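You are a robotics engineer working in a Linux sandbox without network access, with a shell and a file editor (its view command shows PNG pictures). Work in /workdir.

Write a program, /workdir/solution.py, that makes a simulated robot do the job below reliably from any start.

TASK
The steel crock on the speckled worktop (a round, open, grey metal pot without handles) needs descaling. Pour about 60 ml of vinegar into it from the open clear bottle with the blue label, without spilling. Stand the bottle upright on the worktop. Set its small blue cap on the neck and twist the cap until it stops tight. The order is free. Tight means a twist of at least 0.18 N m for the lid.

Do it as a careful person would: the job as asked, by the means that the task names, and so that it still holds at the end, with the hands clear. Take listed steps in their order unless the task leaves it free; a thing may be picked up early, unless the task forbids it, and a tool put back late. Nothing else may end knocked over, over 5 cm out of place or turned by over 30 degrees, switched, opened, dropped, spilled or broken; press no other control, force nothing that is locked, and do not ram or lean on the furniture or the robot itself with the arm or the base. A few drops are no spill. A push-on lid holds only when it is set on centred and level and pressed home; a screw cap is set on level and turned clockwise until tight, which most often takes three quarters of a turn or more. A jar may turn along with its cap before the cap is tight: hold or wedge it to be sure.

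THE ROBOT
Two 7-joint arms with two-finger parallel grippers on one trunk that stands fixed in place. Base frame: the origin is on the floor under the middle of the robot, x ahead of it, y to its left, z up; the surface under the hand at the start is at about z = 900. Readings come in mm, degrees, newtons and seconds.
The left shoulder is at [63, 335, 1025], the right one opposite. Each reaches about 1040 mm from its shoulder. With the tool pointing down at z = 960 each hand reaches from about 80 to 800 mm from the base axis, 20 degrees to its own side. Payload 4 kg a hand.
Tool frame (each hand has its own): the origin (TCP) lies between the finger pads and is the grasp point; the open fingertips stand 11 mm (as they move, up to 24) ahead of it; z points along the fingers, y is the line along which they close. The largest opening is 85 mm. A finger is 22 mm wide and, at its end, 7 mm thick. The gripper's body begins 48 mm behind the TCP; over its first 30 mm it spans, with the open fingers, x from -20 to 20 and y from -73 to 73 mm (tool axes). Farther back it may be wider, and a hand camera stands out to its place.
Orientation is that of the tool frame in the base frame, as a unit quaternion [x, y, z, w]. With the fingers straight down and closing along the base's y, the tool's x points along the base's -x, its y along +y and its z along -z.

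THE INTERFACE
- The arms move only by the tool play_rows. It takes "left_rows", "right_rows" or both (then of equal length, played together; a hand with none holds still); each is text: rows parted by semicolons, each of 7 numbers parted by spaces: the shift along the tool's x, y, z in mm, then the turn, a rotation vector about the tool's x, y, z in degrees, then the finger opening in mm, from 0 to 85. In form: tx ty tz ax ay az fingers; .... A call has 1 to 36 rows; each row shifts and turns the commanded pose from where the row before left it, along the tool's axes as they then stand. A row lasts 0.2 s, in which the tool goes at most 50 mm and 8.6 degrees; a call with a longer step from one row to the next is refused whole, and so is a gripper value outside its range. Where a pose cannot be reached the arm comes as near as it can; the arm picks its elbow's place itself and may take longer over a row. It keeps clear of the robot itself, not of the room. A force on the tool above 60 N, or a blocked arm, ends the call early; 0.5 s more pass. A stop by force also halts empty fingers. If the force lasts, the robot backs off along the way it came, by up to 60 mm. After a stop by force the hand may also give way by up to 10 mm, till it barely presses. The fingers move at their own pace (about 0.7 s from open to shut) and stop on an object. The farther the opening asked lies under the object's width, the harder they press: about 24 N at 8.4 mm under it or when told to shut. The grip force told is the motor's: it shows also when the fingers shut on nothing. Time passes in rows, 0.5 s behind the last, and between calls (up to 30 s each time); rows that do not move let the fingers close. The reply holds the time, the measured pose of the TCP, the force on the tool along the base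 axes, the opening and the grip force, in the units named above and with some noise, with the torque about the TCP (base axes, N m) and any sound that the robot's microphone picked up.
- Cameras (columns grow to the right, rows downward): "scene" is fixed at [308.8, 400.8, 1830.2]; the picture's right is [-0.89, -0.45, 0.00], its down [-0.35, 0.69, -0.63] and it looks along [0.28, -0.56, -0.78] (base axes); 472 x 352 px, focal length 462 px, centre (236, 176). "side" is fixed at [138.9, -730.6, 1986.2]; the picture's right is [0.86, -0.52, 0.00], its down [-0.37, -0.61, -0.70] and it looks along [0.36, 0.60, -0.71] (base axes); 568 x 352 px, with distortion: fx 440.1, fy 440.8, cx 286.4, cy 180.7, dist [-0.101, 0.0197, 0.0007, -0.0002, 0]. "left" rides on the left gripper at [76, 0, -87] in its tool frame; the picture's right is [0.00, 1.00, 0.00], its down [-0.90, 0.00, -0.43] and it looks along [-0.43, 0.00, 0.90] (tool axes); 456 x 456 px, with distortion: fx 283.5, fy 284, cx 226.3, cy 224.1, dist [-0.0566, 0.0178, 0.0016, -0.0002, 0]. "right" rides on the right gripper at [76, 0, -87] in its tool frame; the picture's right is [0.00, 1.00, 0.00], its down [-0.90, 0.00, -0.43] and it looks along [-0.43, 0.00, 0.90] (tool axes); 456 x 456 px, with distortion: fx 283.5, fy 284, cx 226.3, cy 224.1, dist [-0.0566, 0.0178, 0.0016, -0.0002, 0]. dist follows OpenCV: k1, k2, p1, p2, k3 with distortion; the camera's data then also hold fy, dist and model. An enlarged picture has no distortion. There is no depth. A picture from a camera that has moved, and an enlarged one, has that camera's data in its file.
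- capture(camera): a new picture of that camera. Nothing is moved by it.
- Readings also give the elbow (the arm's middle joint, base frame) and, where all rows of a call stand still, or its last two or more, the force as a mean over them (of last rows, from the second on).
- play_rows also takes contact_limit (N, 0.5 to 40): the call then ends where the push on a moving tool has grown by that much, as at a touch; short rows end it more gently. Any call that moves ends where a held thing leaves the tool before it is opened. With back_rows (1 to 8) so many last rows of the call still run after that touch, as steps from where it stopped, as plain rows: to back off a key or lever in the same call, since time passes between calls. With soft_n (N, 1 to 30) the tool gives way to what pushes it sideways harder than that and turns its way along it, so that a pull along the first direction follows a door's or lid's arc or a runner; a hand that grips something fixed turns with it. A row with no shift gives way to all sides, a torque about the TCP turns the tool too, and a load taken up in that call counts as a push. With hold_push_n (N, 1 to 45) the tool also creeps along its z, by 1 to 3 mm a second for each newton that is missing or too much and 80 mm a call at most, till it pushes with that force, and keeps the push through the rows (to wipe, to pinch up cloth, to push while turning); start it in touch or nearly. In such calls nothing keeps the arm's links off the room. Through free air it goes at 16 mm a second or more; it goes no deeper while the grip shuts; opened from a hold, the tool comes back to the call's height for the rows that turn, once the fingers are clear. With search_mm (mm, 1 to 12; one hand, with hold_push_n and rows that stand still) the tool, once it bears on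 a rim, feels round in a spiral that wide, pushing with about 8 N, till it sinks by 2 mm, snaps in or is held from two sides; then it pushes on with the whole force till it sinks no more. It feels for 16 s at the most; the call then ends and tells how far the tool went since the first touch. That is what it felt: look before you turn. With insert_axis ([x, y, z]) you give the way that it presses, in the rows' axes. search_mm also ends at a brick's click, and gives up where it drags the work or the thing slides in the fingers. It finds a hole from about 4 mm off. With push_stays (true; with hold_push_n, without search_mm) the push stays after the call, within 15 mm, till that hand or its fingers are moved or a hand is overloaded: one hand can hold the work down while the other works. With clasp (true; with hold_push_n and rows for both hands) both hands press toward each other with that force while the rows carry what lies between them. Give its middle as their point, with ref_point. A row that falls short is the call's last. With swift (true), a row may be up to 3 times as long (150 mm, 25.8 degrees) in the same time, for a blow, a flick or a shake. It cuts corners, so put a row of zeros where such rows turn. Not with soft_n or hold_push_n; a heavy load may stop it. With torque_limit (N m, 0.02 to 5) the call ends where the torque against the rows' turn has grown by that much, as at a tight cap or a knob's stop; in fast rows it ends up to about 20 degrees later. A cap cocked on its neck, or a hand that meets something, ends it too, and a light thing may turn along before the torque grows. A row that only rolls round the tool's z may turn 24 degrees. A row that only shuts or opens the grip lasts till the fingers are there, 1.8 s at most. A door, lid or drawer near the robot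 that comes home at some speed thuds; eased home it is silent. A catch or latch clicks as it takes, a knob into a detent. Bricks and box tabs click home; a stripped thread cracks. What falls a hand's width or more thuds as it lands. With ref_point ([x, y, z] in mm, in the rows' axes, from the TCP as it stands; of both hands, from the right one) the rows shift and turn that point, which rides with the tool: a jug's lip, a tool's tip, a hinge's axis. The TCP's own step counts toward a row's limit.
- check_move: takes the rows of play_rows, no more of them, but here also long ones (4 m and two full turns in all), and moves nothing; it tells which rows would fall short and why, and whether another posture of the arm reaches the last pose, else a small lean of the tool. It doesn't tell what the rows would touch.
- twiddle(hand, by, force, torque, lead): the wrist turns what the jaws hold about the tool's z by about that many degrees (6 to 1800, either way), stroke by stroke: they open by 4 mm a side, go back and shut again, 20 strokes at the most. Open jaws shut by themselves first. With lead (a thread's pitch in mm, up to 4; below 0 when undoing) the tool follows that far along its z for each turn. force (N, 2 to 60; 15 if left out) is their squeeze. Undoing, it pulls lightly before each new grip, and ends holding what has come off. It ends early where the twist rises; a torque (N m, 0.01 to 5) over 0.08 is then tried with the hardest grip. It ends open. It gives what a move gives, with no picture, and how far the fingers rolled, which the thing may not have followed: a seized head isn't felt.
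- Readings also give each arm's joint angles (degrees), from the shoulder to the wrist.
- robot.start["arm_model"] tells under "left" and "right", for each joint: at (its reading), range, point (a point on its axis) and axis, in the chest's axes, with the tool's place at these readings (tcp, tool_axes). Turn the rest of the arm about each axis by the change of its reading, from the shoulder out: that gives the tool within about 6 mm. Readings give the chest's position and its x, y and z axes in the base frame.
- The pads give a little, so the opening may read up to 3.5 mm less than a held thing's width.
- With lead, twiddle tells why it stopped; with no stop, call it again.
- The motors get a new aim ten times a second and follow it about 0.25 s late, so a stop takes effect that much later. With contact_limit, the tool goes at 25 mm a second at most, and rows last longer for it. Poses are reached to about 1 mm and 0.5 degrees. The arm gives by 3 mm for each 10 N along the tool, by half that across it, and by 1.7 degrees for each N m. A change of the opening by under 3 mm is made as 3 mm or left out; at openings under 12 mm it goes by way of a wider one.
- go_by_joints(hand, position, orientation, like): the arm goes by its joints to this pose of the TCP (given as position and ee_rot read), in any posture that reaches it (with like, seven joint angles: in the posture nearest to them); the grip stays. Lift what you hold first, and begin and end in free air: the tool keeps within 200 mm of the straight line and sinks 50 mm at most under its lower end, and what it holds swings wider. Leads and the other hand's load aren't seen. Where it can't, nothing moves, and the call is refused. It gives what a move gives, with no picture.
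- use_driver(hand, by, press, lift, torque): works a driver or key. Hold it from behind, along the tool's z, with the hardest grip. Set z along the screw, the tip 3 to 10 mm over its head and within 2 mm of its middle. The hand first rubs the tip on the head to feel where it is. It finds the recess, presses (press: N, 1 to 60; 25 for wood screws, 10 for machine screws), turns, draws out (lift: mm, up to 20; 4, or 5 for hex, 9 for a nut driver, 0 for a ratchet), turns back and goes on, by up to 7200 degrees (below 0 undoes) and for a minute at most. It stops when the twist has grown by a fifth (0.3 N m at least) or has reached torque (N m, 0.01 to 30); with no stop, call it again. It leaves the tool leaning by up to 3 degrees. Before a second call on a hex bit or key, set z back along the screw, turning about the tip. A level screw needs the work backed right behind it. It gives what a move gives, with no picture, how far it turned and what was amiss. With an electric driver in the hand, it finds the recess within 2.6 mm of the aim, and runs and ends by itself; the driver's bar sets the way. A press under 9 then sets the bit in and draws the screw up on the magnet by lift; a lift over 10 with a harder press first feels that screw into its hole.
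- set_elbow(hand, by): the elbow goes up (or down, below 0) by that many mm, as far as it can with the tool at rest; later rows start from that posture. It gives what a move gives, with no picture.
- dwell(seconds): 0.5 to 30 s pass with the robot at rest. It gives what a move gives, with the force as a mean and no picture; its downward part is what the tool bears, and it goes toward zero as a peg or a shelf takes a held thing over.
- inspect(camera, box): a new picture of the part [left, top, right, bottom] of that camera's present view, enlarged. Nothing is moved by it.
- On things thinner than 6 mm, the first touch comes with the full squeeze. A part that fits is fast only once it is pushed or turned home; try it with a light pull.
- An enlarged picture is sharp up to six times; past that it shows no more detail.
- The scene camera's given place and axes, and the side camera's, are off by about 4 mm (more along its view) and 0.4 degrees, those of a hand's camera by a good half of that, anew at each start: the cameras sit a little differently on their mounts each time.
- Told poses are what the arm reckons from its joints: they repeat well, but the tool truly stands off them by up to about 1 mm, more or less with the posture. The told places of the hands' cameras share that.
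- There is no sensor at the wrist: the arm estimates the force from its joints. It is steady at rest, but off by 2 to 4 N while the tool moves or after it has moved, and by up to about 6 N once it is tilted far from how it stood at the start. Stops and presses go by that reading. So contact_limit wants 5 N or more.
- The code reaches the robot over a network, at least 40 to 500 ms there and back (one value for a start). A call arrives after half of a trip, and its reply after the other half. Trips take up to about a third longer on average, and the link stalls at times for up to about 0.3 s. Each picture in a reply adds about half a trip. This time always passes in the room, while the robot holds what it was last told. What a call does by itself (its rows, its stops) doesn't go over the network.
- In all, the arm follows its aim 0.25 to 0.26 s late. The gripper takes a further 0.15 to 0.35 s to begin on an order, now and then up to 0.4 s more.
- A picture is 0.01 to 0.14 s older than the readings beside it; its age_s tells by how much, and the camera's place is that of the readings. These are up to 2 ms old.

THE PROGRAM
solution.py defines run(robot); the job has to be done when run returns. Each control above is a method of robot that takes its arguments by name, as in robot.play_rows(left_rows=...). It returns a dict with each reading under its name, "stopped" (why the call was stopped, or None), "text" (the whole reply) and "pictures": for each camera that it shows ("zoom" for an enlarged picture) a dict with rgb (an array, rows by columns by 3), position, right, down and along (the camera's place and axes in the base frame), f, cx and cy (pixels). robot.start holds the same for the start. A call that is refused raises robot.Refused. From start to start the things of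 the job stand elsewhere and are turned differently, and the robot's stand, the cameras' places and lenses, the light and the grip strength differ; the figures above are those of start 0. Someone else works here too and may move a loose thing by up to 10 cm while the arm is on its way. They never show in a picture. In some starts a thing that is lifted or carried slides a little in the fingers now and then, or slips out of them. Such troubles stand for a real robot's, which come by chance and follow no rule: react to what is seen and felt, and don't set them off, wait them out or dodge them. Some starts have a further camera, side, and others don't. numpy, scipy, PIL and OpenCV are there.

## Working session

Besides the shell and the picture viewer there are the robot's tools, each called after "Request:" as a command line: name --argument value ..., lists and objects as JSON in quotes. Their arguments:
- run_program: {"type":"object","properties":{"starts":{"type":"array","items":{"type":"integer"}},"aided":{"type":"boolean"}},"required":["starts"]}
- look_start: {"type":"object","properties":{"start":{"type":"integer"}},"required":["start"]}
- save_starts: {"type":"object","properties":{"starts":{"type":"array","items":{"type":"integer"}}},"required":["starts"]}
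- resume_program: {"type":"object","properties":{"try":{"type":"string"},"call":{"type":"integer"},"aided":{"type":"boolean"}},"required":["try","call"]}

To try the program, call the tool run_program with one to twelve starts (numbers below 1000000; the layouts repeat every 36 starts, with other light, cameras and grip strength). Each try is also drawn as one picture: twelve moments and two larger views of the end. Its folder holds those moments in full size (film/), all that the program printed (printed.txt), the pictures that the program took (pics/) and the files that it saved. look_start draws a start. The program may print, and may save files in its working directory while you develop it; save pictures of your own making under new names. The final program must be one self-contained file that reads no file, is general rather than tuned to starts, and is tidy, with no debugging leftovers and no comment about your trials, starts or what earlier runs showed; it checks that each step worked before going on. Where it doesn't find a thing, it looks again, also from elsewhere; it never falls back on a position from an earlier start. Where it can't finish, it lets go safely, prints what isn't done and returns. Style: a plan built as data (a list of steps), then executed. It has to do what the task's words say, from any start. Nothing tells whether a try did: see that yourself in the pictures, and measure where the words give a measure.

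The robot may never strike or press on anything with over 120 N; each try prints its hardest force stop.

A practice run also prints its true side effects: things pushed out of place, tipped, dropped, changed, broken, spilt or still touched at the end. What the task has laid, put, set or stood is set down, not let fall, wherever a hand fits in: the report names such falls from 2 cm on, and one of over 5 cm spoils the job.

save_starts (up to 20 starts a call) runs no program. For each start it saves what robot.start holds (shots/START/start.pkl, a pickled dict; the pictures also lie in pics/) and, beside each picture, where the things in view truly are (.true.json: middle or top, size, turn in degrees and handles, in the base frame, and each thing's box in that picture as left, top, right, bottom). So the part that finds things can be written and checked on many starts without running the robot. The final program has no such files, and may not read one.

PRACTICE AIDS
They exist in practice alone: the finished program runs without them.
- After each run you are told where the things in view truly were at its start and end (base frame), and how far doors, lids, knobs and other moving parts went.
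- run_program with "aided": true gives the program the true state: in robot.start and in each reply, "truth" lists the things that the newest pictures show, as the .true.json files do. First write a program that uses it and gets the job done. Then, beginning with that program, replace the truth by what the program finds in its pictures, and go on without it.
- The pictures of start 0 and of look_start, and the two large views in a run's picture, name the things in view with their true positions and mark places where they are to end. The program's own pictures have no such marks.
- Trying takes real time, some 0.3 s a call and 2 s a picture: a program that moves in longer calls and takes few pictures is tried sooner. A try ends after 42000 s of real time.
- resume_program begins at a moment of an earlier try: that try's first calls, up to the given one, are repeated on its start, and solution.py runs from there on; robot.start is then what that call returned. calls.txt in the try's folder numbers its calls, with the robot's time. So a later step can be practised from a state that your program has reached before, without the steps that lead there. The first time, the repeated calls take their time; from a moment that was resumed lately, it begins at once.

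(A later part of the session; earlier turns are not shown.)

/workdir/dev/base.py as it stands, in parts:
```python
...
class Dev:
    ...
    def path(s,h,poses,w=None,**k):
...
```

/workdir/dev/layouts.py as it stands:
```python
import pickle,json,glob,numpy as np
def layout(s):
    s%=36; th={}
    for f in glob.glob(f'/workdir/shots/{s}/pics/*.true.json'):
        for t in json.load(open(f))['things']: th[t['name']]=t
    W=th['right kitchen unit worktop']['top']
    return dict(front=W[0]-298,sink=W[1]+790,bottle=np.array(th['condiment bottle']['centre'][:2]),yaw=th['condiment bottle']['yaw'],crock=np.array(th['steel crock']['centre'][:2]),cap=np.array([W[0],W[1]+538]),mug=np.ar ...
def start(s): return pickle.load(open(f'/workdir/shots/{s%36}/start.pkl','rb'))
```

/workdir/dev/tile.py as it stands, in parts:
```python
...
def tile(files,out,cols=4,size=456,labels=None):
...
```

```bash
cd /workdir; sed -n 180,368p src/steps.py
```

```text
            route = plan(hand, (self.rig.arm[OTHER[hand]].point[:2], np.full(2, 70.0)))
            if route:
                options.append((route["worth"] - 0.3 * self.mishaps[hand], hand, route))
        if not options:
            raise Failed("neither hand has a free way")
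        return max(options, key=lambda option: option[0])[1:]

    # -- the bottle

    def held(self):
        """The holder's routes, beginning where it is now."""
        return Routes(self.rig.arm[self.holder], self.rig.joints(self.holder))

    def watch_crock(self, route):
        """Put the helper off the holder's route, where the tilted bottle will hide the least of the crock."""
        posture = route.get("ready", route["trace"][-1])
        centres, radii = self.rig.arm[self.holder].balls(posture, 2 * BOTTLE_R, Grip().balls())
        rim = self.scene.place["crock"] + UP * CROCK_H
        avoid = self.swept(self.holder, route)
        return self.scene.look_from(self.helper, [530, 330, 130], rim, avoid, (centres[0], radii))

    def plan_bottle(self, hand, avoid):
        """This hand's route to take the bottle and pour."""
        scene = self.scene
        room, free = scene.room(hand, avoid=avoid), scene.room(hand, ["bottle"], avoid)
        routes = plan_grasp(self.rig.arm[hand], scene.place["bottle"], room, free).best(40)
        return (routes if self.poured else plan_pour(routes, Grip(), scene.place["crock"], free)).winner()

    def look_at_bottle(self, planned):
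        if not self.scene.sight(self.holder, "bottle"):
            self.scene.missing.add("bottle")
            self.mishaps[self.holder] += 1
            raise Failed("the bottle is not where it was")
        if apart(self.scene.place["bottle"], planned) > 20:
            raise Failed("the bottle stands elsewhere now")

    def close_on_bottle(self, yaw):
        """From before the standing bottle: look again, slide round it and shut the fingers."""
        rig, hand, planned = self.rig, self.holder, self.scene.place["bottle"]
        far, near, *_ = Grip().approach(planned, yaw)
        self.way_out[hand] = [far]
        rig.move(hand, near)
        self.look_at_bottle(planned)
        far, near, before, round_it = Grip().approach(self.scene.place["bottle"], yaw)
        self.way_out[hand] = [before, near, far]
        rig.move(hand, before, round_it, shift=15)
        rig.fingers(hand, SHUT)
        if not rig.holds(hand, BOTTLE_R):
            raise Failed("the fingers did not shut on the bottle")

    def check_grip(self):
        """Follow a slide of the upright bottle by its label, and note what shows of its level."""
        p, axes = self.rig.pose(self.holder)
        foot = p + axes @ Grip().point(0.0)
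        picture = self.rig.close_up(self.holder, foot + UP * 90, 43)
        (shift, score), before = label_shift(picture, foot), self.grip.height
        if score > 0.1:
            self.label = shift if self.label is None else self.label
            self.grip = Grip(GRIP_HEIGHT + self.label - shift)
        if abs(self.grip.height - before) > 4 and not -8 < self.grip.height - GRIP_HEIGHT < 15:
            raise Failed("the bottle slid in the fingers")
        self.levels.append(level_scores(picture, p + axes @ self.grip.point(0.0)))

    def carry(self, *goals, shift=15, turn=4, **options):
        """Move the held bottle, keeping track of it even if it is lost on the way; gives why it was stopped."""
        go = self.rig.slide if options else self.rig.move
        try:
            stopped = go(self.holder, *goals, shift=shift, turn=turn, **options)
        finally:
            p, axes = self.rig.pose(self.holder)
            self.scene.place["bottle"] = at_height(p, TOP)
            way = Grip().approach(p, bearing(axes[:, 2]))[-2::-1]
            self.way_out[self.holder] = [(at_height(point, max(point[2], p[2])), level) for point, level in way]
        if not self.rig.holds(self.holder, BOTTLE_R):
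            raise Failed("the bottle slipped out of the fingers")
        return stopped

    def carry_over(self, spot, yaw, lift, look=lambda: None):
        """Carry the upright bottle to over a spot in short legs, each of which ends if the bottle touches."""
        touches = 0
        for _ in range(12):
            look()
            self.check_grip()
            p, axes = self.rig.pose(self.holder)
            if apart(p, spot) < 6 and abs(bearing(axes[:, 2]) - yaw) < 8:
                return
            if touches > 1:
                break
            start, end = self.grip.carry(p, axes, spot, yaw, lift)
            goal = between(*start, *end, 1 / steps_for(*start, *end, 150, 180))
            touches = touches + 1 if self.carry(start, goal, contact_limit=7) else 0
        raise Failed("something holds the bottle back")

    def take_bottle(self):
        rig, scene = self.rig, self.scene
        self.holder, route = self.choose_hand(self.plan_bottle)
        self.helper, planned = OTHER[self.holder], scene.place["bottle"]
        rig.fingers(self.holder, OPEN)
        if not (self.watch_crock(route) and scene.swing(self.holder, route["posture"])):
            self.mishaps[self.holder] += 1
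            raise Failed("there is no free way to the bottle")
        self.look_at_bottle(planned)
        self.close_on_bottle(route["grasp_yaw"])
        self.grip, self.label, self.stood_at = Grip(), None, scene.place["bottle"]
        self.check_grip()
        self.carry(self.grip.upright(self.stood_at, route["grasp_yaw"], LOW_LIFT), shift=8)
        self.check_grip()

    def check_crock(self):
        scene, hand, route = self.scene, self.helper, self.pour_route
        if not (scene.sight(hand, "crock") or scene.search("crock", [hand], self.swept(self.holder, route))):
            raise Failed("the crock is not to be seen")
        if apart(scene.place["crock"], route["crock"]) > 20:
            raise Failed("the crock stands elsewhere now", "carry the bottle to the crock")

    def carry_to_crock(self):
        """Bring the bottle upright beside the crock, looking at the crock on the way."""
        if self.poured:
            return
        crock, room = self.scene.place["crock"], self.scene.room(self.holder, ["bottle"])
        route = plan_pour(self.held(), self.grip, crock, room).winner()
        if not route:
            raise Failed("there is no free way to pour with this grip")
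        self.pour_route = {**route, "crock": crock}
        beside = self.grip.beside(crock, route["yaw"], route["side"])
        self.carry_over(beside, route["yaw"], route["lift"], self.check_crock)

    def tip(self, full_tilt, last_tilt):
        """Tilt the bottle over the crock, slowly from where it begins to run, and bring it upright again."""
        yaw, side = self.pour_route["yaw"], self.pour_route["side"]
        first, last = self.grip.roll_for(full_tilt - 6), min(self.grip.roll_for(last_tilt), FULL_ROLL)

        def rolled(start, end):
            crock = self.scene.place["crock"]
            return [self.grip.pouring(crock, yaw, side, roll) for roll in np.linspace(start, end, 4)]

        lift = HIGH_LIFT
        try:
            self.carry(rolled(READY_ROLL, first)[0])
            self.check_crock()
            lift = LOW_LIFT
            self.carry(*rolled(READY_ROLL, first)[1:], turn=2.5)
            self.carry(*rolled(first, last)[1:], turn=0.6)
            for _ in range(2):
                self.rig.call("dwell", seconds=3.5)
            self.carry(*rolled(last, READY_ROLL)[1:])
        finally:
            self.carry(self.grip.upright(self.grip.beside(self.pour_route["crock"], yaw, side), yaw, lift))

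    def pour(self):
        """Tilt the bottle as far as leaves 60 ml less in it, and see that its level has gone down."""
        if self.poured:
            return
        level, clear = self.surface = self.surface or find_surface(np.mean(self.levels, 0))
        full = np.interp(level, *ML_BY_LEVEL)
        for further in 0, 2:
            self.tip(np.interp(full, *TILT_BY_ML), np.interp(full - WANTED_ML, *TILT_BY_ML) + further)
            self.poured = True
            self.check_grip()
            if self.levels[-1][np.abs(LEVELS - level) < 5].max() < 0.5 * clear:
                return
            self.poured = False
        raise Failed("the level in the bottle has not gone down")

    def set_down(self, route):
        """Carry the bottle to the route's spot, lower it until the worktop bears it, and let go."""
        rig, hand, spot, yaw = self.rig, self.holder, at_height(route["spot"], TOP), route["yaw"]
        self.carry_over(spot, yaw, route["lift"])
        heights = [rig.pose(hand)[0][2]]
        while len(heights) < 3 or heights[-2] - heights[-1] > 3:
            if not rig.slide(hand, self.grip.upright(spot, yaw, -25), shift=2, contact_limit=6):
                raise Failed("nothing bears the bottle")
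            heights.append(rig.pose(hand)[0][2])
            if heights[-1] < TOP + self.grip.height + 3:
                break
        if heights[-1] > TOP + GRIP_HEIGHT + 70:
            self.scene.worktop.clutter.append((*spot[:2], CROCK_R, CROCK_H))
            raise Failed("something is under the bottle")
        self.grip = None
        far, near, before, _ = Grip().approach(spot, yaw)
        self.way_out[hand] = [before, near, far]
        rig.fingers(hand, OPEN)

    def put_bottle_down(self):
        """Stand the bottle on the nearest bare place."""
        here = self.scene.place["bottle"]
        spots = np.vstack([self.scene.spots("bottle", [here]), self.stood_at])
        spots[:, 2] = apart(spots, here) / 150
        route = plan_set_down(self.held(), self.grip, spots, self.scene.room(self.holder, ["bottle"])).winner()
```

```bash
cd /workdir; cat src/vision.py src/picture.py src/rig.py
```

```text
def grid(centre, reach, step):
    """Points on a grid round a centre, out to `reach` along each of the three axes."""
    lines = [np.arange(-int(r / step), int(r / step) + 1) * step for r in reach]
    return centre + np.stack(np.meshgrid(*lines, indexing="ij"), -1).reshape(-1, 3)


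def round_about(picture, feet, angles, radius, height):
    """Points round upright axes, at angles that count from the side facing the camera."""
    toward = bearing(picture.position - feet)[:, None] + angles
    return feet[:, None] + heading(toward) * radius + np.multiply.outer(height, UP)


def contrast(picture, channel, inner, outer, scale):
    """For each pair of points, 1 if the channel is clearly higher at the inner one."""
    step = np.tanh((picture.sample(channel, inner) - picture.sample(channel, outer)) / scale)
    return np.nan_to_num(step * picture.sample(picture.unhidden, inner))


def cap_score(picture, feet, margin):
    """How much of the outline of a blue cap shows at each of these places."""
    angles = np.arange(-172.5, 180, 15)
    near = np.abs(angles) < 90

    def outline(grown):
        return round_about(picture, feet, angles, CAP_R + grown, np.where(near, -grown, CAP_H + grown))

    inner = outline(-margin)
    blue = np.sort(np.nan_to_num(picture.sample(picture.blue, inner), nan=-1))[:, -5]
    return contrast(picture, picture.blue, inner, outline(margin), 0.4).mean(-1) * np.clip(0.6 + 3 * blue, 0.2, 1)


def bottle_score(picture, feet, margin):
    """How much of the blue ring on a bottle's neck, with the label under it, shows at each of these places."""
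    angles, blue = np.arange(-105, 106, 15), picture.blue

    def ring(grown, height):
        return round_about(picture, feet, angles, RING_R + grown, height)

    inset = min(margin, 1.5)
    outer_side = contrast(picture, blue, ring(-inset / 2, RING_LOW + inset), ring(margin, RING_LOW - margin), 0.4)
    inner_side = contrast(picture, blue, ring(0, RING_HIGH - 1), ring(-2.5 - margin, RING_HIGH + margin), 0.4)
    wall = round_about(picture, feet, np.tile(np.arange(-75, 76, 30), 4), BOTTLE_R - 2, np.repeat([15, 35, 55, 75], 6))
    beside = round_about(picture, feet, np.tile([-90, 90], 4), 45, np.repeat([15, 35, 55, 75], 2))
    label = np.percentile(picture.sample(blue, wall), 80, -1) - np.percentile(picture.sample(blue, beside), 70, -1)
    return (2 * outer_side + inner_side).mean(-1) / 3 * np.clip(np.nan_to_num(0.6 + 2.5 * label, nan=0.9), 0.5, 1)


def capped_score(picture, feet, margin):
    """How much of a cap on a bottle's neck, with the ring under it, shows at each of these places."""
    return (cap_score(picture, feet, margin) + bottle_score(picture, feet - UP * CAP_SEATED, margin)) / 2


def crock_score(picture, feet, margin):
    """How much of a crock's bright rim, with plain steel on both sides, shows at each of these places."""
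    angles = np.arange(-172.5, 180, 15)
    near = np.abs(angles) < 90

    def rim(grown, lower=0.0):
        return round_about(picture, feet, angles, CROCK_R - 1.5 + grown, CROCK_H - lower)

    gap, light = 2 + 2 * margin, picture.light
    shine = np.max([contrast(picture, light, rim(off), rim(-gap), 0.4) for off in (-margin / 2, 0, margin / 2)], 0)
    line = np.minimum(shine, np.where(near, contrast(picture, light, rim(0), rim(1, gap + 2), 0.4), 1))
    plain = np.concatenate([rim(-25), rim(0, 45)[:, near]], 1)
    rough = np.nan_to_num(picture.sample(picture.speckle, plain), nan=0.5)
    weight = np.nan_to_num(picture.sample(picture.unhidden, plain), nan=1) + 0.1
    showing = np.maximum(np.nan_to_num(picture.sample(picture.unhidden, rim(0)), nan=1).mean(-1), 0.5)
    return (shine + line).mean(-1) / 2 / showing * np.clip(1.5 - 1.5 * np.average(rough, -1, weight), 0, 1)


SCORE = {"bottle": bottle_score, "crock": crock_score, "cap": cap_score}


def fit(picture, name, foot, reach, step, score=None):
    """The best place for a thing near a guess, and its score."""
    finest = float(picture.pixel_size(foot + UP * SIZE[name][1]))
    while True:
        feet = grid(foot, reach, step)
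        scores = (score or SCORE[name])(picture, feet, max(step * 0.7, 1.5 * finest, 0.8))
        foot = feet[np.argmax(scores)]
        if step < max(finest, 0.3):
            return foot, scores.max()
        reach, step = np.minimum(reach, 1.5 * step), step / 2


def guesses(picture, name, centre, reach, count=3):
    """The likeliest places of a thing on the worktop, best first."""
    feet = grid(at_height(centre, TOP), (*reach, 0), 4)
    feet = feet[np.isfinite(picture.sample(picture.light, feet + UP * SIZE[name][1]))]
    scores, found = SCORE[name](picture, feet, 3.0), []
    while len(found) < 2 * count and len(feet):
        best = feet[np.argmax(scores)]
        found.append(fit(picture, name, best, (6, 6, 0), 2))
        others = apart(feet, best) > 25
        feet, scores = feet[others], scores[others]
    return sorted(found, key=lambda guess: -guess[1])[:count]


def round_cap(picture, feet, axis, angles, radius, along):
    """Points round caps on this axis; `along` counts from the middle toward the end that shows."""
    middles = feet + UP * (CAP_H / 2 if axis[2] else CAP_R)
    view = picture.position - middles
    axis = np.outer(np.copysign(1, view @ axis), axis)
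    across = unit(np.cross(axis, view) + 1e-6)
    local = heading(angles) * radius + np.multiply.outer(along, UP)
    return middles[:, None] + local @ np.stack([np.cross(across, axis), across, axis], 1)


def fallen_score(picture, feet, margin, axis):
    """How much of the outline of a cap on this axis, and of the edge of its end, shows at each of these places."""
    angles = np.r_[np.arange(-170, 180, 20), [-90, 90] * 3]
    along = np.r_[np.where(np.abs(angles[:18]) < 90, -1, 1), np.repeat([-0.6, 0, 0.6], 2)]
    inner, outer = (round_cap(picture, feet, axis, angles, CAP_R + off, along * (CAP_H / 2 + off))
                    for off in (-margin, margin))
    on_end = round_cap(picture, feet, axis, np.arange(-60, 61, 15), CAP_R - 4, CAP_H / 2)
    on_wall = round_cap(picture, feet, axis, np.arange(-60, 61, 15), CAP_R, CAP_H / 2 - 3)
    edge = np.abs(contrast(picture, picture.light, on_end, on_wall, 0.25).mean(-1))
    return contrast(picture, picture.blue, inner, outer, 0.4).mean(-1) * (0.85 + 0.15 * edge)


def closed_score(picture, foot, axis):
    """Above 0 if a cap's closed top points along this axis: that end is plain, the other dark inside a bright rim."""
    radii, angles = np.arange(2, CAP_R, 0.5), np.arange(-175, 180, 10)
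    end = [round_cap(picture, foot[None], axis, angles, radius, CAP_H / 2 + 1)[0] for radius in radii]
    shade = np.nan_to_num(picture.sample(picture.colour[..., 2], end))
    rim = (shade[radii > 13].max(0) - shade[np.abs(radii - 11) < 1.5].mean(0))[np.abs(np.abs(angles) - 90) < 40]
    hollow = np.ptp(np.percentile(shade[radii < 11], [10, 90])) + np.median(rim)
    return max(0.5 - hollow, -0.5) * (unit(picture.position - foot) @ axis)


CAP_AXES = np.array([UP, *heading(np.arange(0, 180, 10))])


def fallen_cap(picture, guess):
    """For each of CAP_AXES: the best place for a cap on that axis, its score, and its closed_score."""
    fits = [fit(picture, "cap", guess, (14, 14, 0), 3.5, partial(fallen_score, axis=axis)) for axis in CAP_AXES]
    feet, scores = zip(*fits)
    return feet, np.array(scores), np.array([closed_score(picture, *lie) for lie in zip(feet, CAP_AXES)])


class Worktop:
    """The worktop's front edge, the sink's near edge, what is bare and what else stands there."""
    STEP, BLEED = 5.0, 12.0
    X, Y = np.arange(150, 1000, STEP), np.arange(-800, 700, STEP)

    def __init__(self, pictures):
        self.pictures = pictures
        self.cells = at_height(np.dstack(np.meshgrid(self.X, self.Y, indexing="ij")), TOP)
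        speckle = self.speckle(self.cells)
        seen, with_top = np.ma.masked_invalid(speckle), (self.Y > -350) & (self.Y < 100)
        self.front = self.edge(self.X, np.ma.median(seen[:, with_top], 1), 220, 450, 8) + self.BLEED
        basin = (self.X > self.front + 220) & (self.X < self.front + 480)
        self.sink = self.edge(self.Y, -np.ma.median(seen[basin], 0), 50, 550, 16) - self.BLEED
        x, y = self.cells[..., 0], self.cells[..., 1]
        top = (x > self.front) & (x < self.front + WORKTOP_DEPTH - 40) & (y < self.sink)
        plain = ndimage.binary_opening(top & (speckle < 0.5), iterations=2)
        self.free = ndimage.distance_transform_edt(top & ~plain & np.isfinite(speckle)) * self.STEP
        self.clutter = self.cylinders(plain)

    def speckle(self, points):
        """The most speckle that any picture shows behind these points; NaN where none shows them."""
        seen = [np.where(p.sample(p.unhidden, points) > 0.9, p.sample(blur(p.speckle, 3), points), np.nan)
                for p in self.pictures]
        return np.fmax.reduce(seen)

    @staticmethod
    def edge(line, profile, low, high, width):
        """Where a profile steps up most."""
        profile = np.interp(line, line[~np.ma.getmaskarray(profile)], profile.compressed())
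        step = np.convolve(profile, np.r_[np.ones(width), -np.ones(width)], "same")
        return float(line[np.argmax(np.where((line > low) & (line < high), step, -np.inf))])

    def cylinders(self, plain):
        """Upright cylinders (x, y, radius, height) that cover the plain patches, handles included."""
        depth, found = ndimage.distance_transform_edt(plain) * self.STEP, []
        while depth.max() > 18:
            radius, middle = depth.max(), self.cells.reshape(-1, 3)[np.argmax(depth)]
            found.append((middle[0], middle[1], 0.75 * radius + 50, CLUTTER_H))
            depth[np.linalg.norm(self.cells - middle, axis=-1) < radius + 25] = 0
        return found

    def room_at(self, xy):
        """How far the worktop is bare round these places."""
        index = (np.asarray(xy) - [self.X[0], self.Y[0]]) / self.STEP
        return ndimage.map_coordinates(self.free, index.T, order=1)


def label_shift(picture, foot):
    """How far above its due place the top edge of the held bottle's label shows."""
    shifts = np.arange(-45, 25, 0.5)
    feet = foot + np.multiply.outer(shifts, UP)
    score = 0
    for angles, edge in (np.arange(-70, 71, 5), LABEL_HIGH), (np.arange(115, 246, 5), LABEL_HIGH - 2):
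        under, over = (round_about(picture, feet, angles, BOTTLE_R, edge + off) for off in (-1.5, 1.5))
        blue = np.nan_to_num(np.clip(picture.sample(picture.blue, under) * 3 + 1.5, 0, 1))
        score = score + (contrast(picture, picture.blue, under, over, 0.3) * blue).mean(-1)
    return shifts[np.argmax(score)], score.max()


LEVELS = np.arange(18.0, 116.0, 0.5)


def level_scores(picture, foot):
    """For each of LEVELS, how much the bottle's far wall looks like the vinegar's surface there.

    The vinegar hides what is behind it: under its edge there is no speckle and no label.
    """
    wall = round_about(picture, foot + np.multiply.outer(LEVELS, UP), np.arange(140.0, 221), BOTTLE_R - 2.5, 0.0)
    red, green, blue = (picture.sample(picture.colour[..., i], wall) for i in range(3))
    looks = np.nan_to_num(np.stack([3 * (red - green), blue - green, 0.7 * green]))
    change = np.linalg.norm((looks[..., 4:] - looks[..., :-4])[[0, 2]], axis=0)
    busy = np.log(change.mean(1) + 0.2 * np.nan_to_num(blue - red > -0.15).mean(1) + 0.02)
    edge = np.tanh(np.linalg.norm(ndimage.gaussian_filter(looks, (0, 2.5, 2), order=(0, 1, 0)), axis=0) * 25).mean(1)
    scores = np.zeros(len(LEVELS))
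    for i, level in enumerate(LEVELS):
        under, over = busy[(LEVELS > 27) & (LEVELS < level - 2)], busy[(LEVELS > level) & (LEVELS < level + 15)]
        if len(under) > 3 and len(over) > 10:
            scores[i] = max(over.mean() - (under.mean() + under[-20:].mean()) / 2, 0) * edge[i]
    return scores


def find_surface(scores):
    """The lowest level that shows about as clearly as any, and its score."""
    lowest = LEVELS[np.argmax(scores >= 0.6 * scores.max())]
    scores = np.where(LEVELS < lowest + 8, scores, 0)
    return LEVELS[np.argmax(scores)], scores.max()


# ---------------------------------------------------------------- pictures

def blur(image, sigma):
    return cv2.GaussianBlur(image, (0, 0), sigma)


class Picture:
    """One picture, with the camera that took it and the balls that cover the arms in it."""

    def __init__(self, data, balls=()):
        self.data, self.balls = data, list(balls)
        self.rgb = np.ascontiguousarray(data["rgb"])
        self.position = np.array(data["position"], float)
        self.axes = np.array([data["right"], data["down"], data["along"]], float)
        self.focal = np.array([data["f"], data.get("fy", data["f"])], float)
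        self.centre = np.array([data["cx"], data["cy"]], float)
        self.dist = np.array(data.get("dist", np.zeros(5)), float)
        self.size = np.array(self.rgb.shape[1::-1])

    def hiding(self, balls):
        """The same picture, with what lies behind further balls left out."""
        return Picture(self.data, self.balls + balls)

    def distort(self, flat):
        k1, k2, p1, p2, k3 = self.dist
        x, y = flat[..., 0], flat[..., 1]
        r2 = np.minimum(x * x + y * y, 2.0)
        grown = 1 + r2 * (k1 + r2 * (k2 + r2 * k3))
        return np.stack([x * grown + 2 * p1 * x * y + p2 * (r2 + 2 * x * x),
                         y * grown + p1 * (r2 + 2 * y * y) + 2 * p2 * x * y], -1)

    def project(self, points):
        local = (np.asarray(points, float) - self.position) @ self.axes.T
        return self.centre + self.focal * self.distort(local[..., :2] / np.maximum(local[..., 2:], 1e-3))

    def rays(self, pixels):
        seen = (np.asarray(pixels, float) - self.centre) / self.focal
        flat = seen.copy()
        for _ in range(8):
            flat += seen - self.distort(flat)
        return unit(np.concatenate([flat, np.ones_like(flat[..., :1])], -1) @ self.axes)

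    def pixel_size(self, points):
        return np.linalg.norm(points - self.position, axis=-1) / self.focal[0]

    def sample(self, channel, points):
        """A channel's values where these points show; NaN outside the picture."""
        pixels = np.moveaxis(self.project(points), -1, 0)[::-1]
        return ndimage.map_coordinates(channel, pixels, order=1, cval=np.nan)

    @cached_property
    def colour(self):
        return np.log(blur(self.rgb.astype(np.float32), 0.7) + 12)

    @cached_property
    def light(self):
        return self.colour[..., :2].mean(-1)

    @cached_property
    def blue(self):
        return self.colour[..., 2] - self.colour[..., 0]

    @cached_property
    def speckle(self):
        """Contrast in all directions at once: near 1 on the worktop, near 0 on plain things."""
        down, right = np.gradient(np.log(np.exp(self.light) + 50))
        a, b, c = (blur(v, 1.5) for v in (right * right, down * down, right * down))
        least = np.sqrt(np.maximum((a + b) / 2 - np.hypot((a - b) / 2, c), 0))
        return np.minimum(least / np.percentile(least, 80), 1)

    @cached_property
    def unhidden(self):
        """1 where no arm is in the way, else 0."""
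        rays = self.rays(np.dstack(np.meshgrid(*(np.arange(2, n, 4) for n in self.size))))
        free = np.ones(rays.shape[:2], bool)
        for centres, radii in self.balls:
            to = centres - self.position
            square = (to ** 2).sum(-1) - radii ** 2
            free &= (rays @ to[square > 0].T < np.sqrt(square[square > 0])).all(-1)
        return cv2.resize(free.astype(np.float32), tuple(self.size))


# ---------------------------------------------------------------- the robot

class Rig:
    """The robot's controls, in terms of poses in the base frame."""

    def __init__(self, robot):
        self.robot, self.now = robot, robot.start
        self.arm = {hand: Arm(robot.start, hand) for hand in SIDE}
        self.opening = {hand: OPEN for hand in SIDE}
        self.first = {hand: (Picture(robot.start["pictures"][hand]), self.pose(hand)) for hand in SIDE}

    def call(self, name, **arguments):
        try:
            reply = getattr(self.robot, name)(**arguments)
        except self.robot.Refused as refusal:
            raise Failed(f"{name} was refused: {refusal}") from refusal
        if "left_position" in reply:
            self.now = reply
        return reply

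    def pose(self, hand):
        return np.array(self.now[hand + "_position"]), Rotation.from_quat(self.now[hand + "_ee_rot"]).as_matrix()

    def joints(self, hand):
        return np.array(self.now[hand + "_joint angles"])

    def width(self, hand):
        return self.now[hand + "_width"]

    def balls(self, hand):
        """Balls that cover an arm, and the bottle if it holds that."""
        load = Grip().balls() if self.holds(hand, BOTTLE_R) else None
        centres, radii = self.arm[hand].balls(self.joints(hand), self.width(hand), load)
        return centres[0], radii

    def is_at(self, hand, p, axes, within=5.0):
        """Whether the hand stands within so many mm, and half as many degrees, of a pose."""
        now, now_axes = self.pose(hand)
        return max(np.linalg.norm(now - p), 2 * np.linalg.norm(turn_between(now_axes, axes))) < within

    def play(self, hand, poses, **options):
        """One row to each pose; gives the reason for a stop, or None."""
        for first in range(0, len(poses), ROWS_A_CALL):
            rows, (last, last_axes) = [], self.pose(hand)
            for p, axes in poses[first:first + ROWS_A_CALL]:
                row = [*(last_axes.T @ (p - last)), *turn_between(last_axes, axes), self.opening[hand]]
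                rows.append(" ".join(f"{value:.3f}" for value in row))
                last, last_axes = p, axes
            stopped = self.call("play_rows", **{hand + "_rows": ";".join(rows)}, **options)["stopped"]
            if stopped:
                return stopped
        return None

    def slide(self, hand, *goals, shift=25.0, turn=6.0, **options):
        """Straight lines through the goals, at most `shift` mm and `turn` degrees a row."""
        poses, last = [], self.pose(hand)
        for goal in goals:
            count = steps_for(*last, *goal, shift, turn)
            poses += [between(*last, *goal, (i + 1) / count) for i in range(count)]
            last = goal
        return self.play(hand, poses, **options)

    def move(self, hand, *goals, **pace):
        """Like slide, but the hand has to arrive."""
        stopped = self.slide(hand, *goals, **pace)
        if not stopped and not self.is_at(hand, *goals[-1], within=2):
            stopped = self.slide(hand, goals[-1], **pace)
        if stopped or not self.is_at(hand, *goals[-1]):
            raise Failed(stopped or f"the {hand} hand fell short")

    def fingers(self, hand, opening):
        self.opening[hand] = opening
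        self.play(hand, [self.pose(hand)])

    def holds(self, hand, radius):
        """Whether the fingers are shut on something round of this radius."""
        return self.opening[hand] == SHUT and -3.5 < self.width(hand) - 2 * radius < 3.5

    def hop(self, hand, q):
        p, axes = (value[0] for value in self.arm[hand].forward(q)[:2])
        orientation = Rotation.from_matrix(axes).as_quat().tolist()
        try:
            self.call("go_by_joints", hand=hand, position=p.tolist(), orientation=orientation, like=q.tolist())
        except Failed:
            return False
        return self.is_at(hand, p, axes)

    def swing(self, hand, q, room):
        """Take the empty hand to a posture along a free way in the joints."""
        for attempt in range(3):
            hops = joint_path(self.arm[hand], self.joints(hand), q, room, self.width(hand), attempt)
            if hops and all(self.hop(hand, hop) for hop in hops):
                return True
        return False

    def capture(self, hand):
        return Picture(self.call("capture", camera=hand)["pictures"][hand], [self.balls(h) for h in SIDE])

    def close_up(self, hand, target, radius):
        """An enlarged picture of what lies within `radius` of a point."""
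        (view, (first, first_axes)), (p, axes) = self.first[hand], self.pose(hand)
        target = first + first_axes @ axes.T @ (target - p)
        half = np.clip(radius * view.focal[0] / max((target - view.position) @ view.axes[2], 1), 36, 200)
        middle = np.clip(view.project(target), half, view.size - half)
        box = [round(v) for v in (*(middle - half), *(middle + half))]
        return Picture(self.call("inspect", camera=hand, box=box)["pictures"]["zoom"])
```

```bash
cd /workdir; ls runs/026_start5326 runs/026_start5326/film; cat runs/026_start5326/printed.txt; sed -n 90,215p runs/026_start5326/calls.txt | cut -c1-170; ls runs/026_start5326/pics | grep png | tr '\n' ' '
```

```text
runs/026_start5326:
calls.txt
film
film.png
pics
printed.txt
solution.py

runs/026_start5326/film:
00_0s.png
01_21s.png
02_51s.png
03_79s.png
04_118s.png
05_158s.png
06_201s.png
07_253s.png
08_317s.png
09_396s.png
10_501s.png
11_620s.png
take the cap: stopped in row 14 (right hand): the held thing left the tool; the commanded pose is now the measured one
take the cap: there is no free way with the cap
take the bottle: the bottle slid in the fingers
set the cap on the neck: the cap did not take on the thread
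set the cap on the neck: the cap did not take on the thread
set the cap on the neck: the cap did not take on the thread
set the cap on the neck: the cap did not take on the thread
set the cap on the neck: the cap did not take on the thread
set the cap on the neck: the cap did not take on the thread
Not done: set the cap on the neck; twist the cap tight; let go
90 197.3 s play_rows
91 201.3 s play_rows
92 205.3 s go_by_joints
93 208.4 s go_by_joints
94 211.5 s go_by_joints
95 213.9 s go_by_joints
96 216.4 s go_by_joints
97 216.8 s inspect
98 220.7 s go_by_joints
99 223.2 s go_by_joints
100 223.6 s inspect
101 225.9 s play_rows
102 229.3 s go_by_joints
103 232.2 s go_by_joints
104 234.5 s go_by_joints
105 237.2 s go_by_joints
106 239.9 s go_by_joints
107 240.3 s inspect
108 243.1 s play_rows
109 243.5 s inspect
110 246.9 s play_rows
111 249.9 s play_rows
112 250.4 s inspect
113 252.5 s play_rows
114 253.0 s inspect
115 254.9 s inspect
116 258.1 s play_rows
117 259.6 s play_rows
118 260.7 s play_rows
119 264.7 s play_rows
120 268.3 s go_by_joints
121 270.6 s go_by_joints
122 271.0 s inspect
123 274.9 s go_by_joints
124 275.3 s inspect
125 277.2 s play_rows
126 280.7 s go_by_joints
127 284.0 s go_by_joints
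128 286.9 s go_by_joints
129 289.9 s go_by_joints
130 293.3 s go_by_joints
131 296.7 s go_by_joints
132 297.1 s inspect
133 299.1 s play_rows
134 299.5 s inspect
135 303.1 s play_rows
136 305.3 s play_rows
137 305.8 s inspect
138 307.9 s play_rows
139 308.3 s inspect
140 309.0 s inspect
141 317.2 s inspect
142 328.2 s play_rows
143 328.7 s inspect
144 335.1 s play_rows
145 335.6 s inspect
146 342.0 s play_rows
147 342.4 s inspect
148 349.1 s play_rows
149 349.5 s inspect
150 355.5 s play_rows
151 361.2 s play_rows
152 367.0 s play_rows
153 369.9 s play_rows
154 371.7 s play_rows
155 373.5 s play_rows
156 375.2 s play_rows
157 375.7 s inspect
158 379.1 s play_rows
159 381.6 s play_rows
160 384.2 s play_rows
161 387.4 s go_by_joints
162 390.1 s go_by_joints
163 392.8 s go_by_joints
164 395.6 s go_by_joints
165 398.9 s play_rows
166 399.3 s inspect
167 401.1 s play_rows
168 403.4 s play_rows
169 405.7 s play_rows
170 406.1 s inspect
171 408.5 s play_rows
172 412.3 s play_rows
173 416.8 s play_rows
174 417.2 s inspect
175 417.9 s inspect
176 420.1 s play_rows
177 423.1 s play_rows
178 440.6 s play_rows
179 442.7 s play_rows
180 444.4 s play_rows
181 446.6 s play_rows
182 447.1 s inspect
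183 447.7 s inspect
184 450.3 s play_rows
185 453.6 s play_rows
186 471.2 s play_rows
187 473.2 s play_rows
188 475.1 s play_rows
189 477.2 s play_rows
190 477.6 s inspect
191 478.2 s inspect
192 480.4 s play_rows
193 483.8 s play_rows
194 501.4 s play_rows
195 503.6 s play_rows
196 505.3 s play_rows
197 507.5 s play_rows
198 507.9 s inspect
199 508.6 s inspect
200 511.0 s play_rows
201 514.7 s play_rows
202 532.2 s play_rows
203 534.2 s play_rows
204 535.9 s play_rows
205 538.0 s play_rows
206 538.5 s inspect
207 539.1 s inspect
208 541.5 s play_rows
209 545.1 s play_rows
210 562.6 s play_rows
211 564.5 s play_rows
212 566.3 s play_rows
213 568.5 s play_rows
214 568.9 s inspect
215 569.6 s inspect
000_left.png 000_right.png 000_scene.png 000_side.png 001_left.png 002_zoom.png 003_zoom.png 004_zoom.png 005_zoom.png 007_right.png 008_zoom.png 009_zoom.png 011_right.png 013_zoom.png 017_left.png 021_right.png 023_left.png 027_right.png 040_zoom.png 043_zoom.png 047_zoom.png 049_zoom.png 050_zoom.png 051_zoom.png 054_zoom.png 055_zoom.png 058_zoom.png 059_zoom.png 060_zoom.png 061_right.png 062_zoom.png 063_zoom.png 066_zoom.png 077_zoom.png 078_zoom.png 081_zoom.png 083_zoom.png 086_zoom.png 092_zoom.png 101_zoom.png 105_zoom.png 111_right.png 112_zoom.png 122_zoom.png 125_zoom.png 134_zoom.png 136_zoom.png 139_zoom.png 141_zoom.png 143_zoom.png 151_zoom.png 153_zoom.png 162_zoom.png 165_zoom.png 168_zoom.png 170_zoom.png 171_zoom.png 172_zoom.png 175_zoom.png 178_zoom.png 180_zoom.png 182_zoom.png 192_zoom.png 202_zoom.png 206_zoom.png 211_zoom.png 212_zoom.png 220_zoom.png 221_zoom.png 229_zoom.png 230_zoom.png 238_zoom.png 239_zoom.png 247_zoom.png 248_zoom.png 256_zoom.png 257_zoom.png 
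```

```bash
cd /workdir; cat > dev/m1.py <<'E'
import sys; sys.path.insert(0,'dev')
from tile import tile
run=sys.argv[1]; ids=sys.argv[4].split(',')
import glob
files=[glob.glob(f'runs/{run}/pics/{int(i):03d}_*.png')[0] for i in ids]
tile(files,sys.argv[2],int(sys.argv[3]),int(sys.argv[5]) if len(sys.argv)>5 else 380,ids)
E
python dev/m1.py 026_start5326 v/a.png 4 101,105,111,112,122,125,134,136,139,141,143,151 360; cat dev/tile.py dev/lib.py
```

```text
import sys,cv2,numpy as np
def tile(files,out,cols=4,size=456,labels=None):
    ims=[]
    for i,f in enumerate(files):
        im=cv2.imread(f) if isinstance(f,str) else f
        h,w=im.shape[:2]; k=size/max(h,w)
        im=cv2.resize(im,(int(w*k),int(h*k)),interpolation=cv2.INTER_AREA if k<1 else cv2.INTER_CUBIC)
        c=np.zeros((size,size,3),np.uint8); c[:im.shape[0],:im.shape[1]]=im
        lab=labels[i] if labels else (f.split('/')[-1][:-4] if isinstance(f,str) else str(i))
        cv2.putText(c,str(lab),(3,14),0,0.5,(0,255,0),1); ims.append(c)
    while len(ims)%cols: ims.append(np.zeros_like(ims[0]))
    cv2.imwrite(out,np.vstack([np.hstack(ims[i:i+cols]) for i in range(0,len(ims),cols)]),[cv2.IMWRITE_JPEG_QUALITY,90])
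if __name__=='__main__':
    tile(sys.argv[4:],sys.argv[1],int(sys.argv[2]),int(sys.argv[3]))
import sys,json,glob,pickle,time,cv2,numpy as np
sys.path.insert(0,'/workdir/dev')
from layouts import *
from tile import tile
import os
for _f in ('core','picture','vision','rig','plan','steps'):
    if os.path.exists(f'/workdir/src/{_f}.py'): exec(compile(open(f'/workdir/src/{_f}.py').read(),_f,'exec'))
np.set_printoptions(precision=1,suppress=True,linewidth=200)
def load(f):
    d=json.load(open(f[:-4]+'.json')); d['rgb']=cv2.imread(f)[...,::-1]; return Picture(d)
def bgr(p): return np.ascontiguousarray(p.rgb[...,::-1])
def draw(im,p,pts,col=(0,255,0),closed=False):
    cv2.polylines(im,[np.round(p.project(pts)*16).astype(np.int32)],closed,col,1,cv2.LINE_AA,4)
def meet(*pairs):
    A=np.zeros((3,3));b=np.zeros(3)
    for p,u in pairs:
        r=p.rays(u);M=np.eye(3)-np.outer(r,r);A+=M;b+=M@p.position
    return np.linalg.solve(A,b)
```

View /workdir/v/a.png

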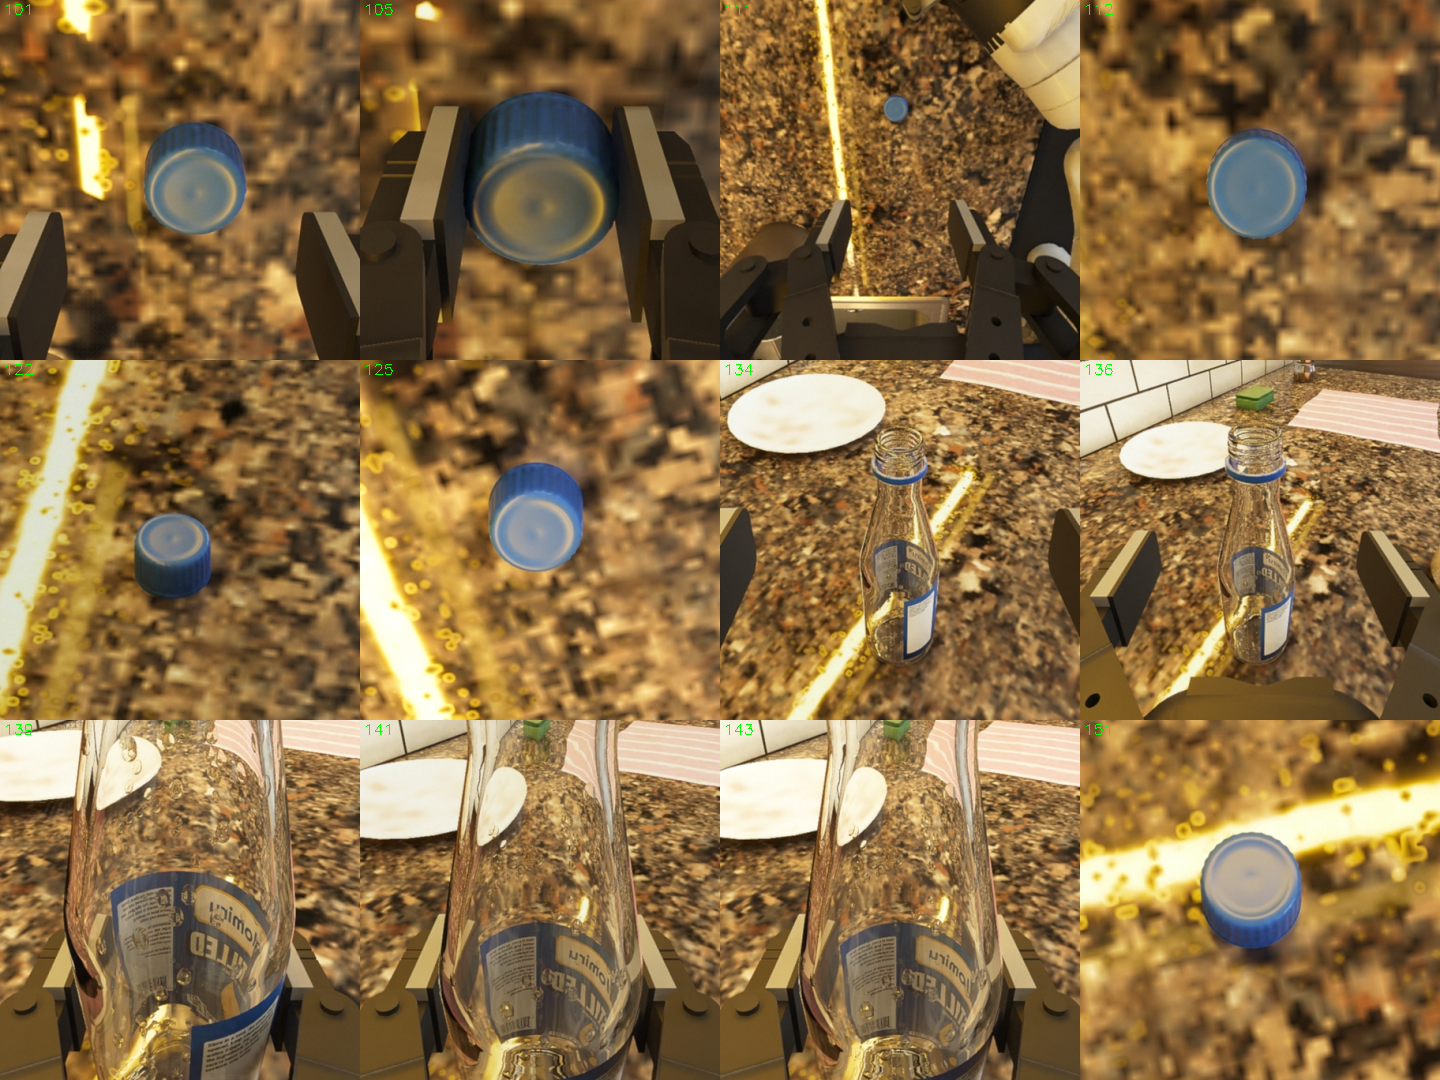

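```bash
cd /workdir; python dev/m1.py 026_start5326 v/a.png 4 153,162,165,168,180,182,192,202,206,211,212,220 360
```

```text
(no output)
```

View /workdir/v/a.png

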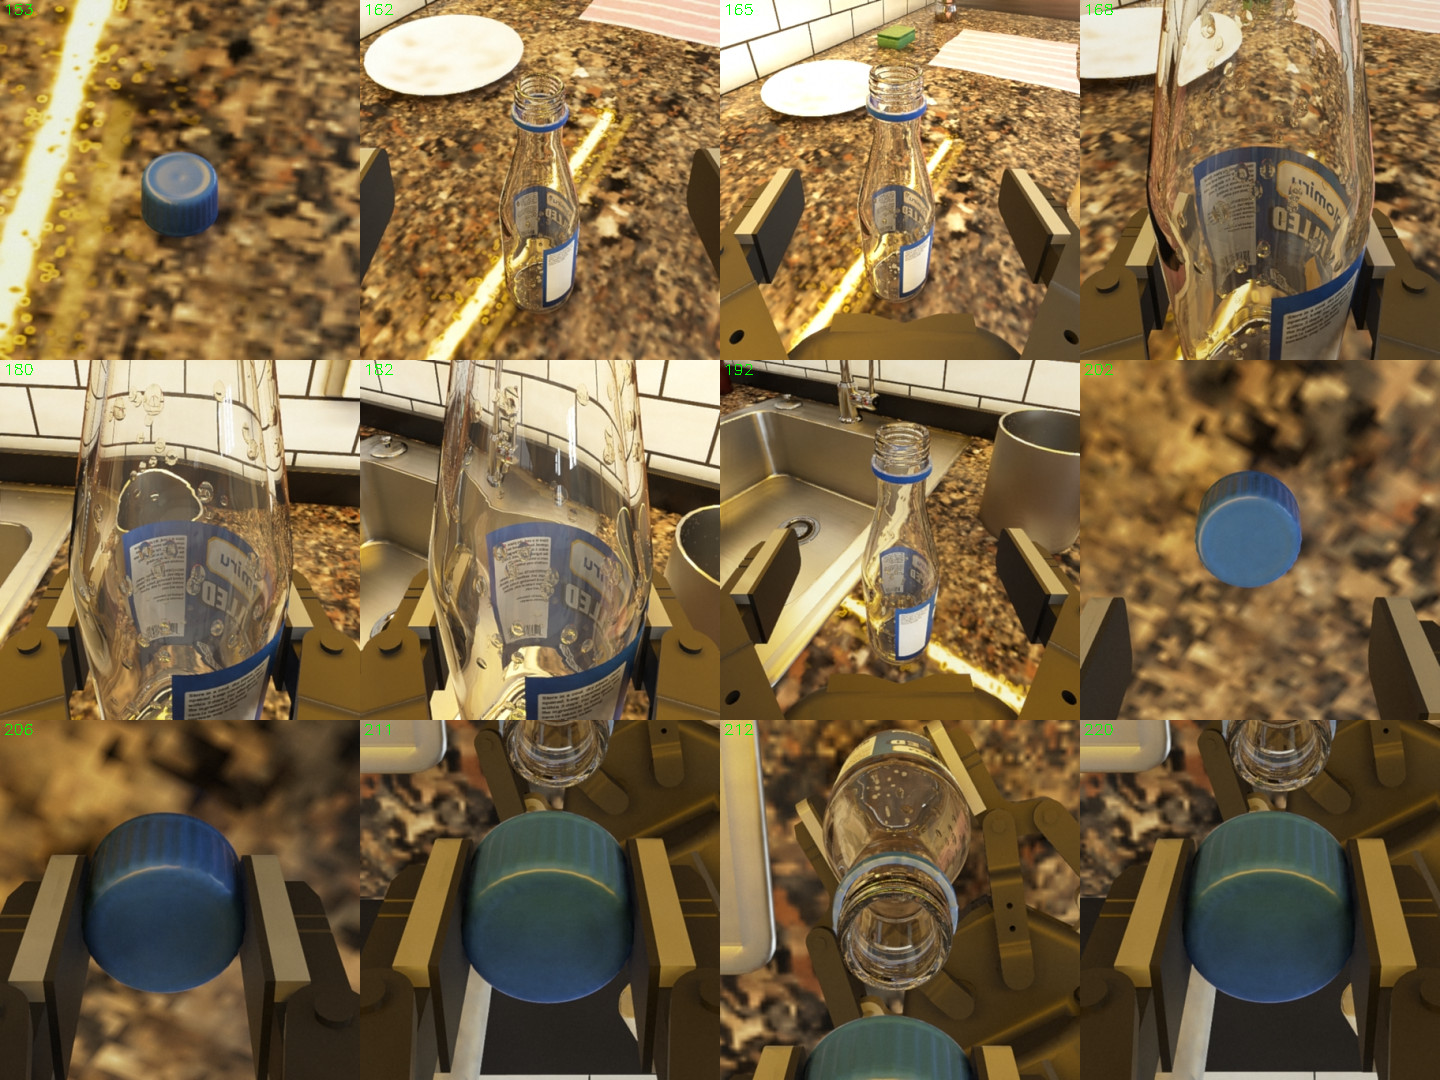

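```bash
cd /workdir; ls runs | head -60 | tr '\n' ' '; ls runs/020_* runs/022_start4005 runs/025_start4604| head -70; for i in 105 153 202 206 211; do cat runs/026_start5326/pics/${i}_zoom.json | tr -d ' \n' | cut -c1-420; echo; done; cat dev/e8.py
```

```text
003_start25 004_start25 005_start25 006_start25 007_start25 008_start25 009_start25 010_start133 010_start169 010_start205 010_start25 010_start61 010_start97 011_start0 011_start1 011_start2 011_start3 012_start0 012_start1 013_start0 013_start2 013_start3 013_start4 014_start11284 014_start2054 014_start252111 014_start35976 014_start396 014_start432043 014_start559988 014_start720009 014_start7312 014_start844429 014_start90037 014_start972014 015_start1086 015_start1124 015_start1163 015_start1201 015_start1241 015_start1280 015_start1317 015_start1354 015_start1392 015_start1430 015_start1473 015_start1510 016_start1510 017_start2160 017_start2199 017_start2237 017_start2275 017_start2314 017_start2355 017_start2395 017_start2435 018_start2472 018_start2510 018_start2548 018_start2587 runs/020_start3501:
calls.txt
diag.txt
film
film.png
pics
pics.pkl
printed.txt
solution.py

runs/020_start3538:
calls.txt
diag.txt
film
film.png
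pics
pics.pkl
printed.txt
solution.py

runs/020_start3575:
calls.txt
diag.txt
film
film.png
pics
pics.pkl
printed.txt
solution.py

runs/020_start3613:
calls.txt
diag.txt
film
film.png
pics
pics.pkl
printed.txt
solution.py

runs/020_start3651:
calls.txt
diag.txt
film
film.png
pics
pics.pkl
printed.txt
solution.py

runs/020_start3690:
calls.txt
diag.txt
film
film.png
pics
pics.pkl
printed.txt
solution.py

runs/022_start4005:
calls.txt
diag.txt
film
film.png
log.pkl
pics
printed.txt
solution.py

{"position":[578.4,-60.0,1010.1],"right":[-1.0,0.0006,0.0017],"down":[0.0013,0.9026,0.4305],"along":[-0.0013,0.4305,-0.9026],"f":771.3,"cx":224.4,"cy":68.1,"age_s":0.095}

{"position":[400.9,330.6,1319.6],"right":[-0.9855,-0.1694,0.0005],"down":[-0.146,0.8476,-0.5101],"along":[0.0859,-0.5028,-0.8601],"f":1765.6,"cx":229.7,"cy":724.3,"age_s":0.1}

{"position":[507.5,-151.1,1057.6],"right":[-0.8639,-0.5035,0.0023],"down":[-0.4545,0.7819,0.4266],"along":[-0.2166,0.3675,-0.9044],"f":679.6,"cx":228.6,"cy":209.1,"age_s":0.088}

{"position":[514.0,-152.5,1013.1],"right":[-0.8667,-0.4989,-0.0016],"down":[-0.4508,0.7818,0.4308],"along":[-0.2137,0.3741,-0.9025],"f":789.4,"cx":224.4,"cy":78.6,"age_s":0.079}

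{"position":[521.6,217.9,1233.1],"right":[-0.0011,-1.0,0.0035],"down":[-0.903,0.0026,0.4297],"along":[-0.4297,-0.0028,-0.903],"f":798.2,"cx":256.0,"cy":56.8,"age_s":0.1}



# ======== experiment: turn the cap over and back, saving pictures ========
import pickle, traceback
np.set_printoptions(precision=2, suppress=True, linewidth=200)
def run(robot):
    T, pics, out = {}, [], open('diag.txt', 'w')
    def say(*a): print(*a, file=out, flush=True)
    def note(r):
        for t in r.get('truth') or []: T[t['name']] = t
    note(robot.start); call = Rig.call
    def logged(self, name, **k):
        r = call(self, name, **k); note(r)
        if r.get('stopped'): say('stop', r['stopped'][:80], self.pose(job.helper)[0])
        if r.get('heard'): say('heard', r['heard'])
        return r
    Rig.call = logged
    job = Job(robot); rig, scene = job.rig, job.scene
    job.find_things()
    sign = [1.0]
    def keep(tag, hand, p):
        pics.append(dict(tag=tag, hand=hand, data={k: v for k, v in p.data.items()}, lid=dict(T['lid']), top=sign[0] * scene.cap_top, joints={h: rig.joints(h) for h in SIDE}, width={h: rig.width(h) for h in SIDE}))
    def sight(hand, name, picture=None):
        guess = at_height(T['lid']['centre'], TOP)
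        keep('near', hand, rig.close_up(hand, guess + UP * 9, 55))
        scene.place['cap'] = at_height(T['lid']['centre'], TOP); say(' lid', T['lid']['centre'], T['lid']['yaw'], T['lid']['tilt'], 'top', sign[0] * scene.cap_top, '%.0f' % bearing(sign[0] * scene.cap_top)); return True
    scene.sight = sight
    job.holder, job.helper = ('left', 'right') if scene.place['cap'][1] < 0 else ('right', 'left')
    scene.look_from(job.holder, [520], scene.place['cap'])
    try:
        for sign[0] in -1.0, 1.0:
            scene.cap_top = -UP
            for _ in range(4):
                if scene.cap_top[2] > 0.5: break
                job.turn_cap_over(); r = job.cap_route
                say({k: r[k] for k in ('yaw', 'pitch', 'swivel', 'tip', 'spot', 'safe')})
                if scene.look_from(job.helper, [330], scene.place['cap']):
                    keep('whole', job.helper, rig.capture(job.helper)); keep('far', job.helper, rig.close_up(job.helper, scene.place['cap'] + UP * 9, 55))
                keep('far', job.holder, rig.close_up(job.holder, scene.place['cap'] + UP * 9, 55))
                scene.place['cap'] = at_height(T['lid']['centre'], TOP); say(' lid', T['lid']['centre'], T['lid']['yaw'], T['lid']['tilt'])
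            if sign[0] < 0:
                # look at the upside-down cap as the usual fetch does
                route = plan_fetch(rig.arm[job.helper], scene.place['cap'], scene.room(job.helper, ['cap']), ALL_ROUND, [90, 78, 102]).winner()
                if route and scene.swing(job.helper, route['posture']):
                    sight(job.helper, 'cap'); p, axes = pinching(scene.place['cap'], route['yaw'], route['pitch'])
                    rig.move(job.helper, (p + UP * CAP_HOVER, axes)); sight(job.helper, 'cap'); rig.move(job.helper, (route['above'], axes))
    except Exception: say(traceback.format_exc())
    pickle.dump(pics, open('pics.pkl', 'wb'))
```

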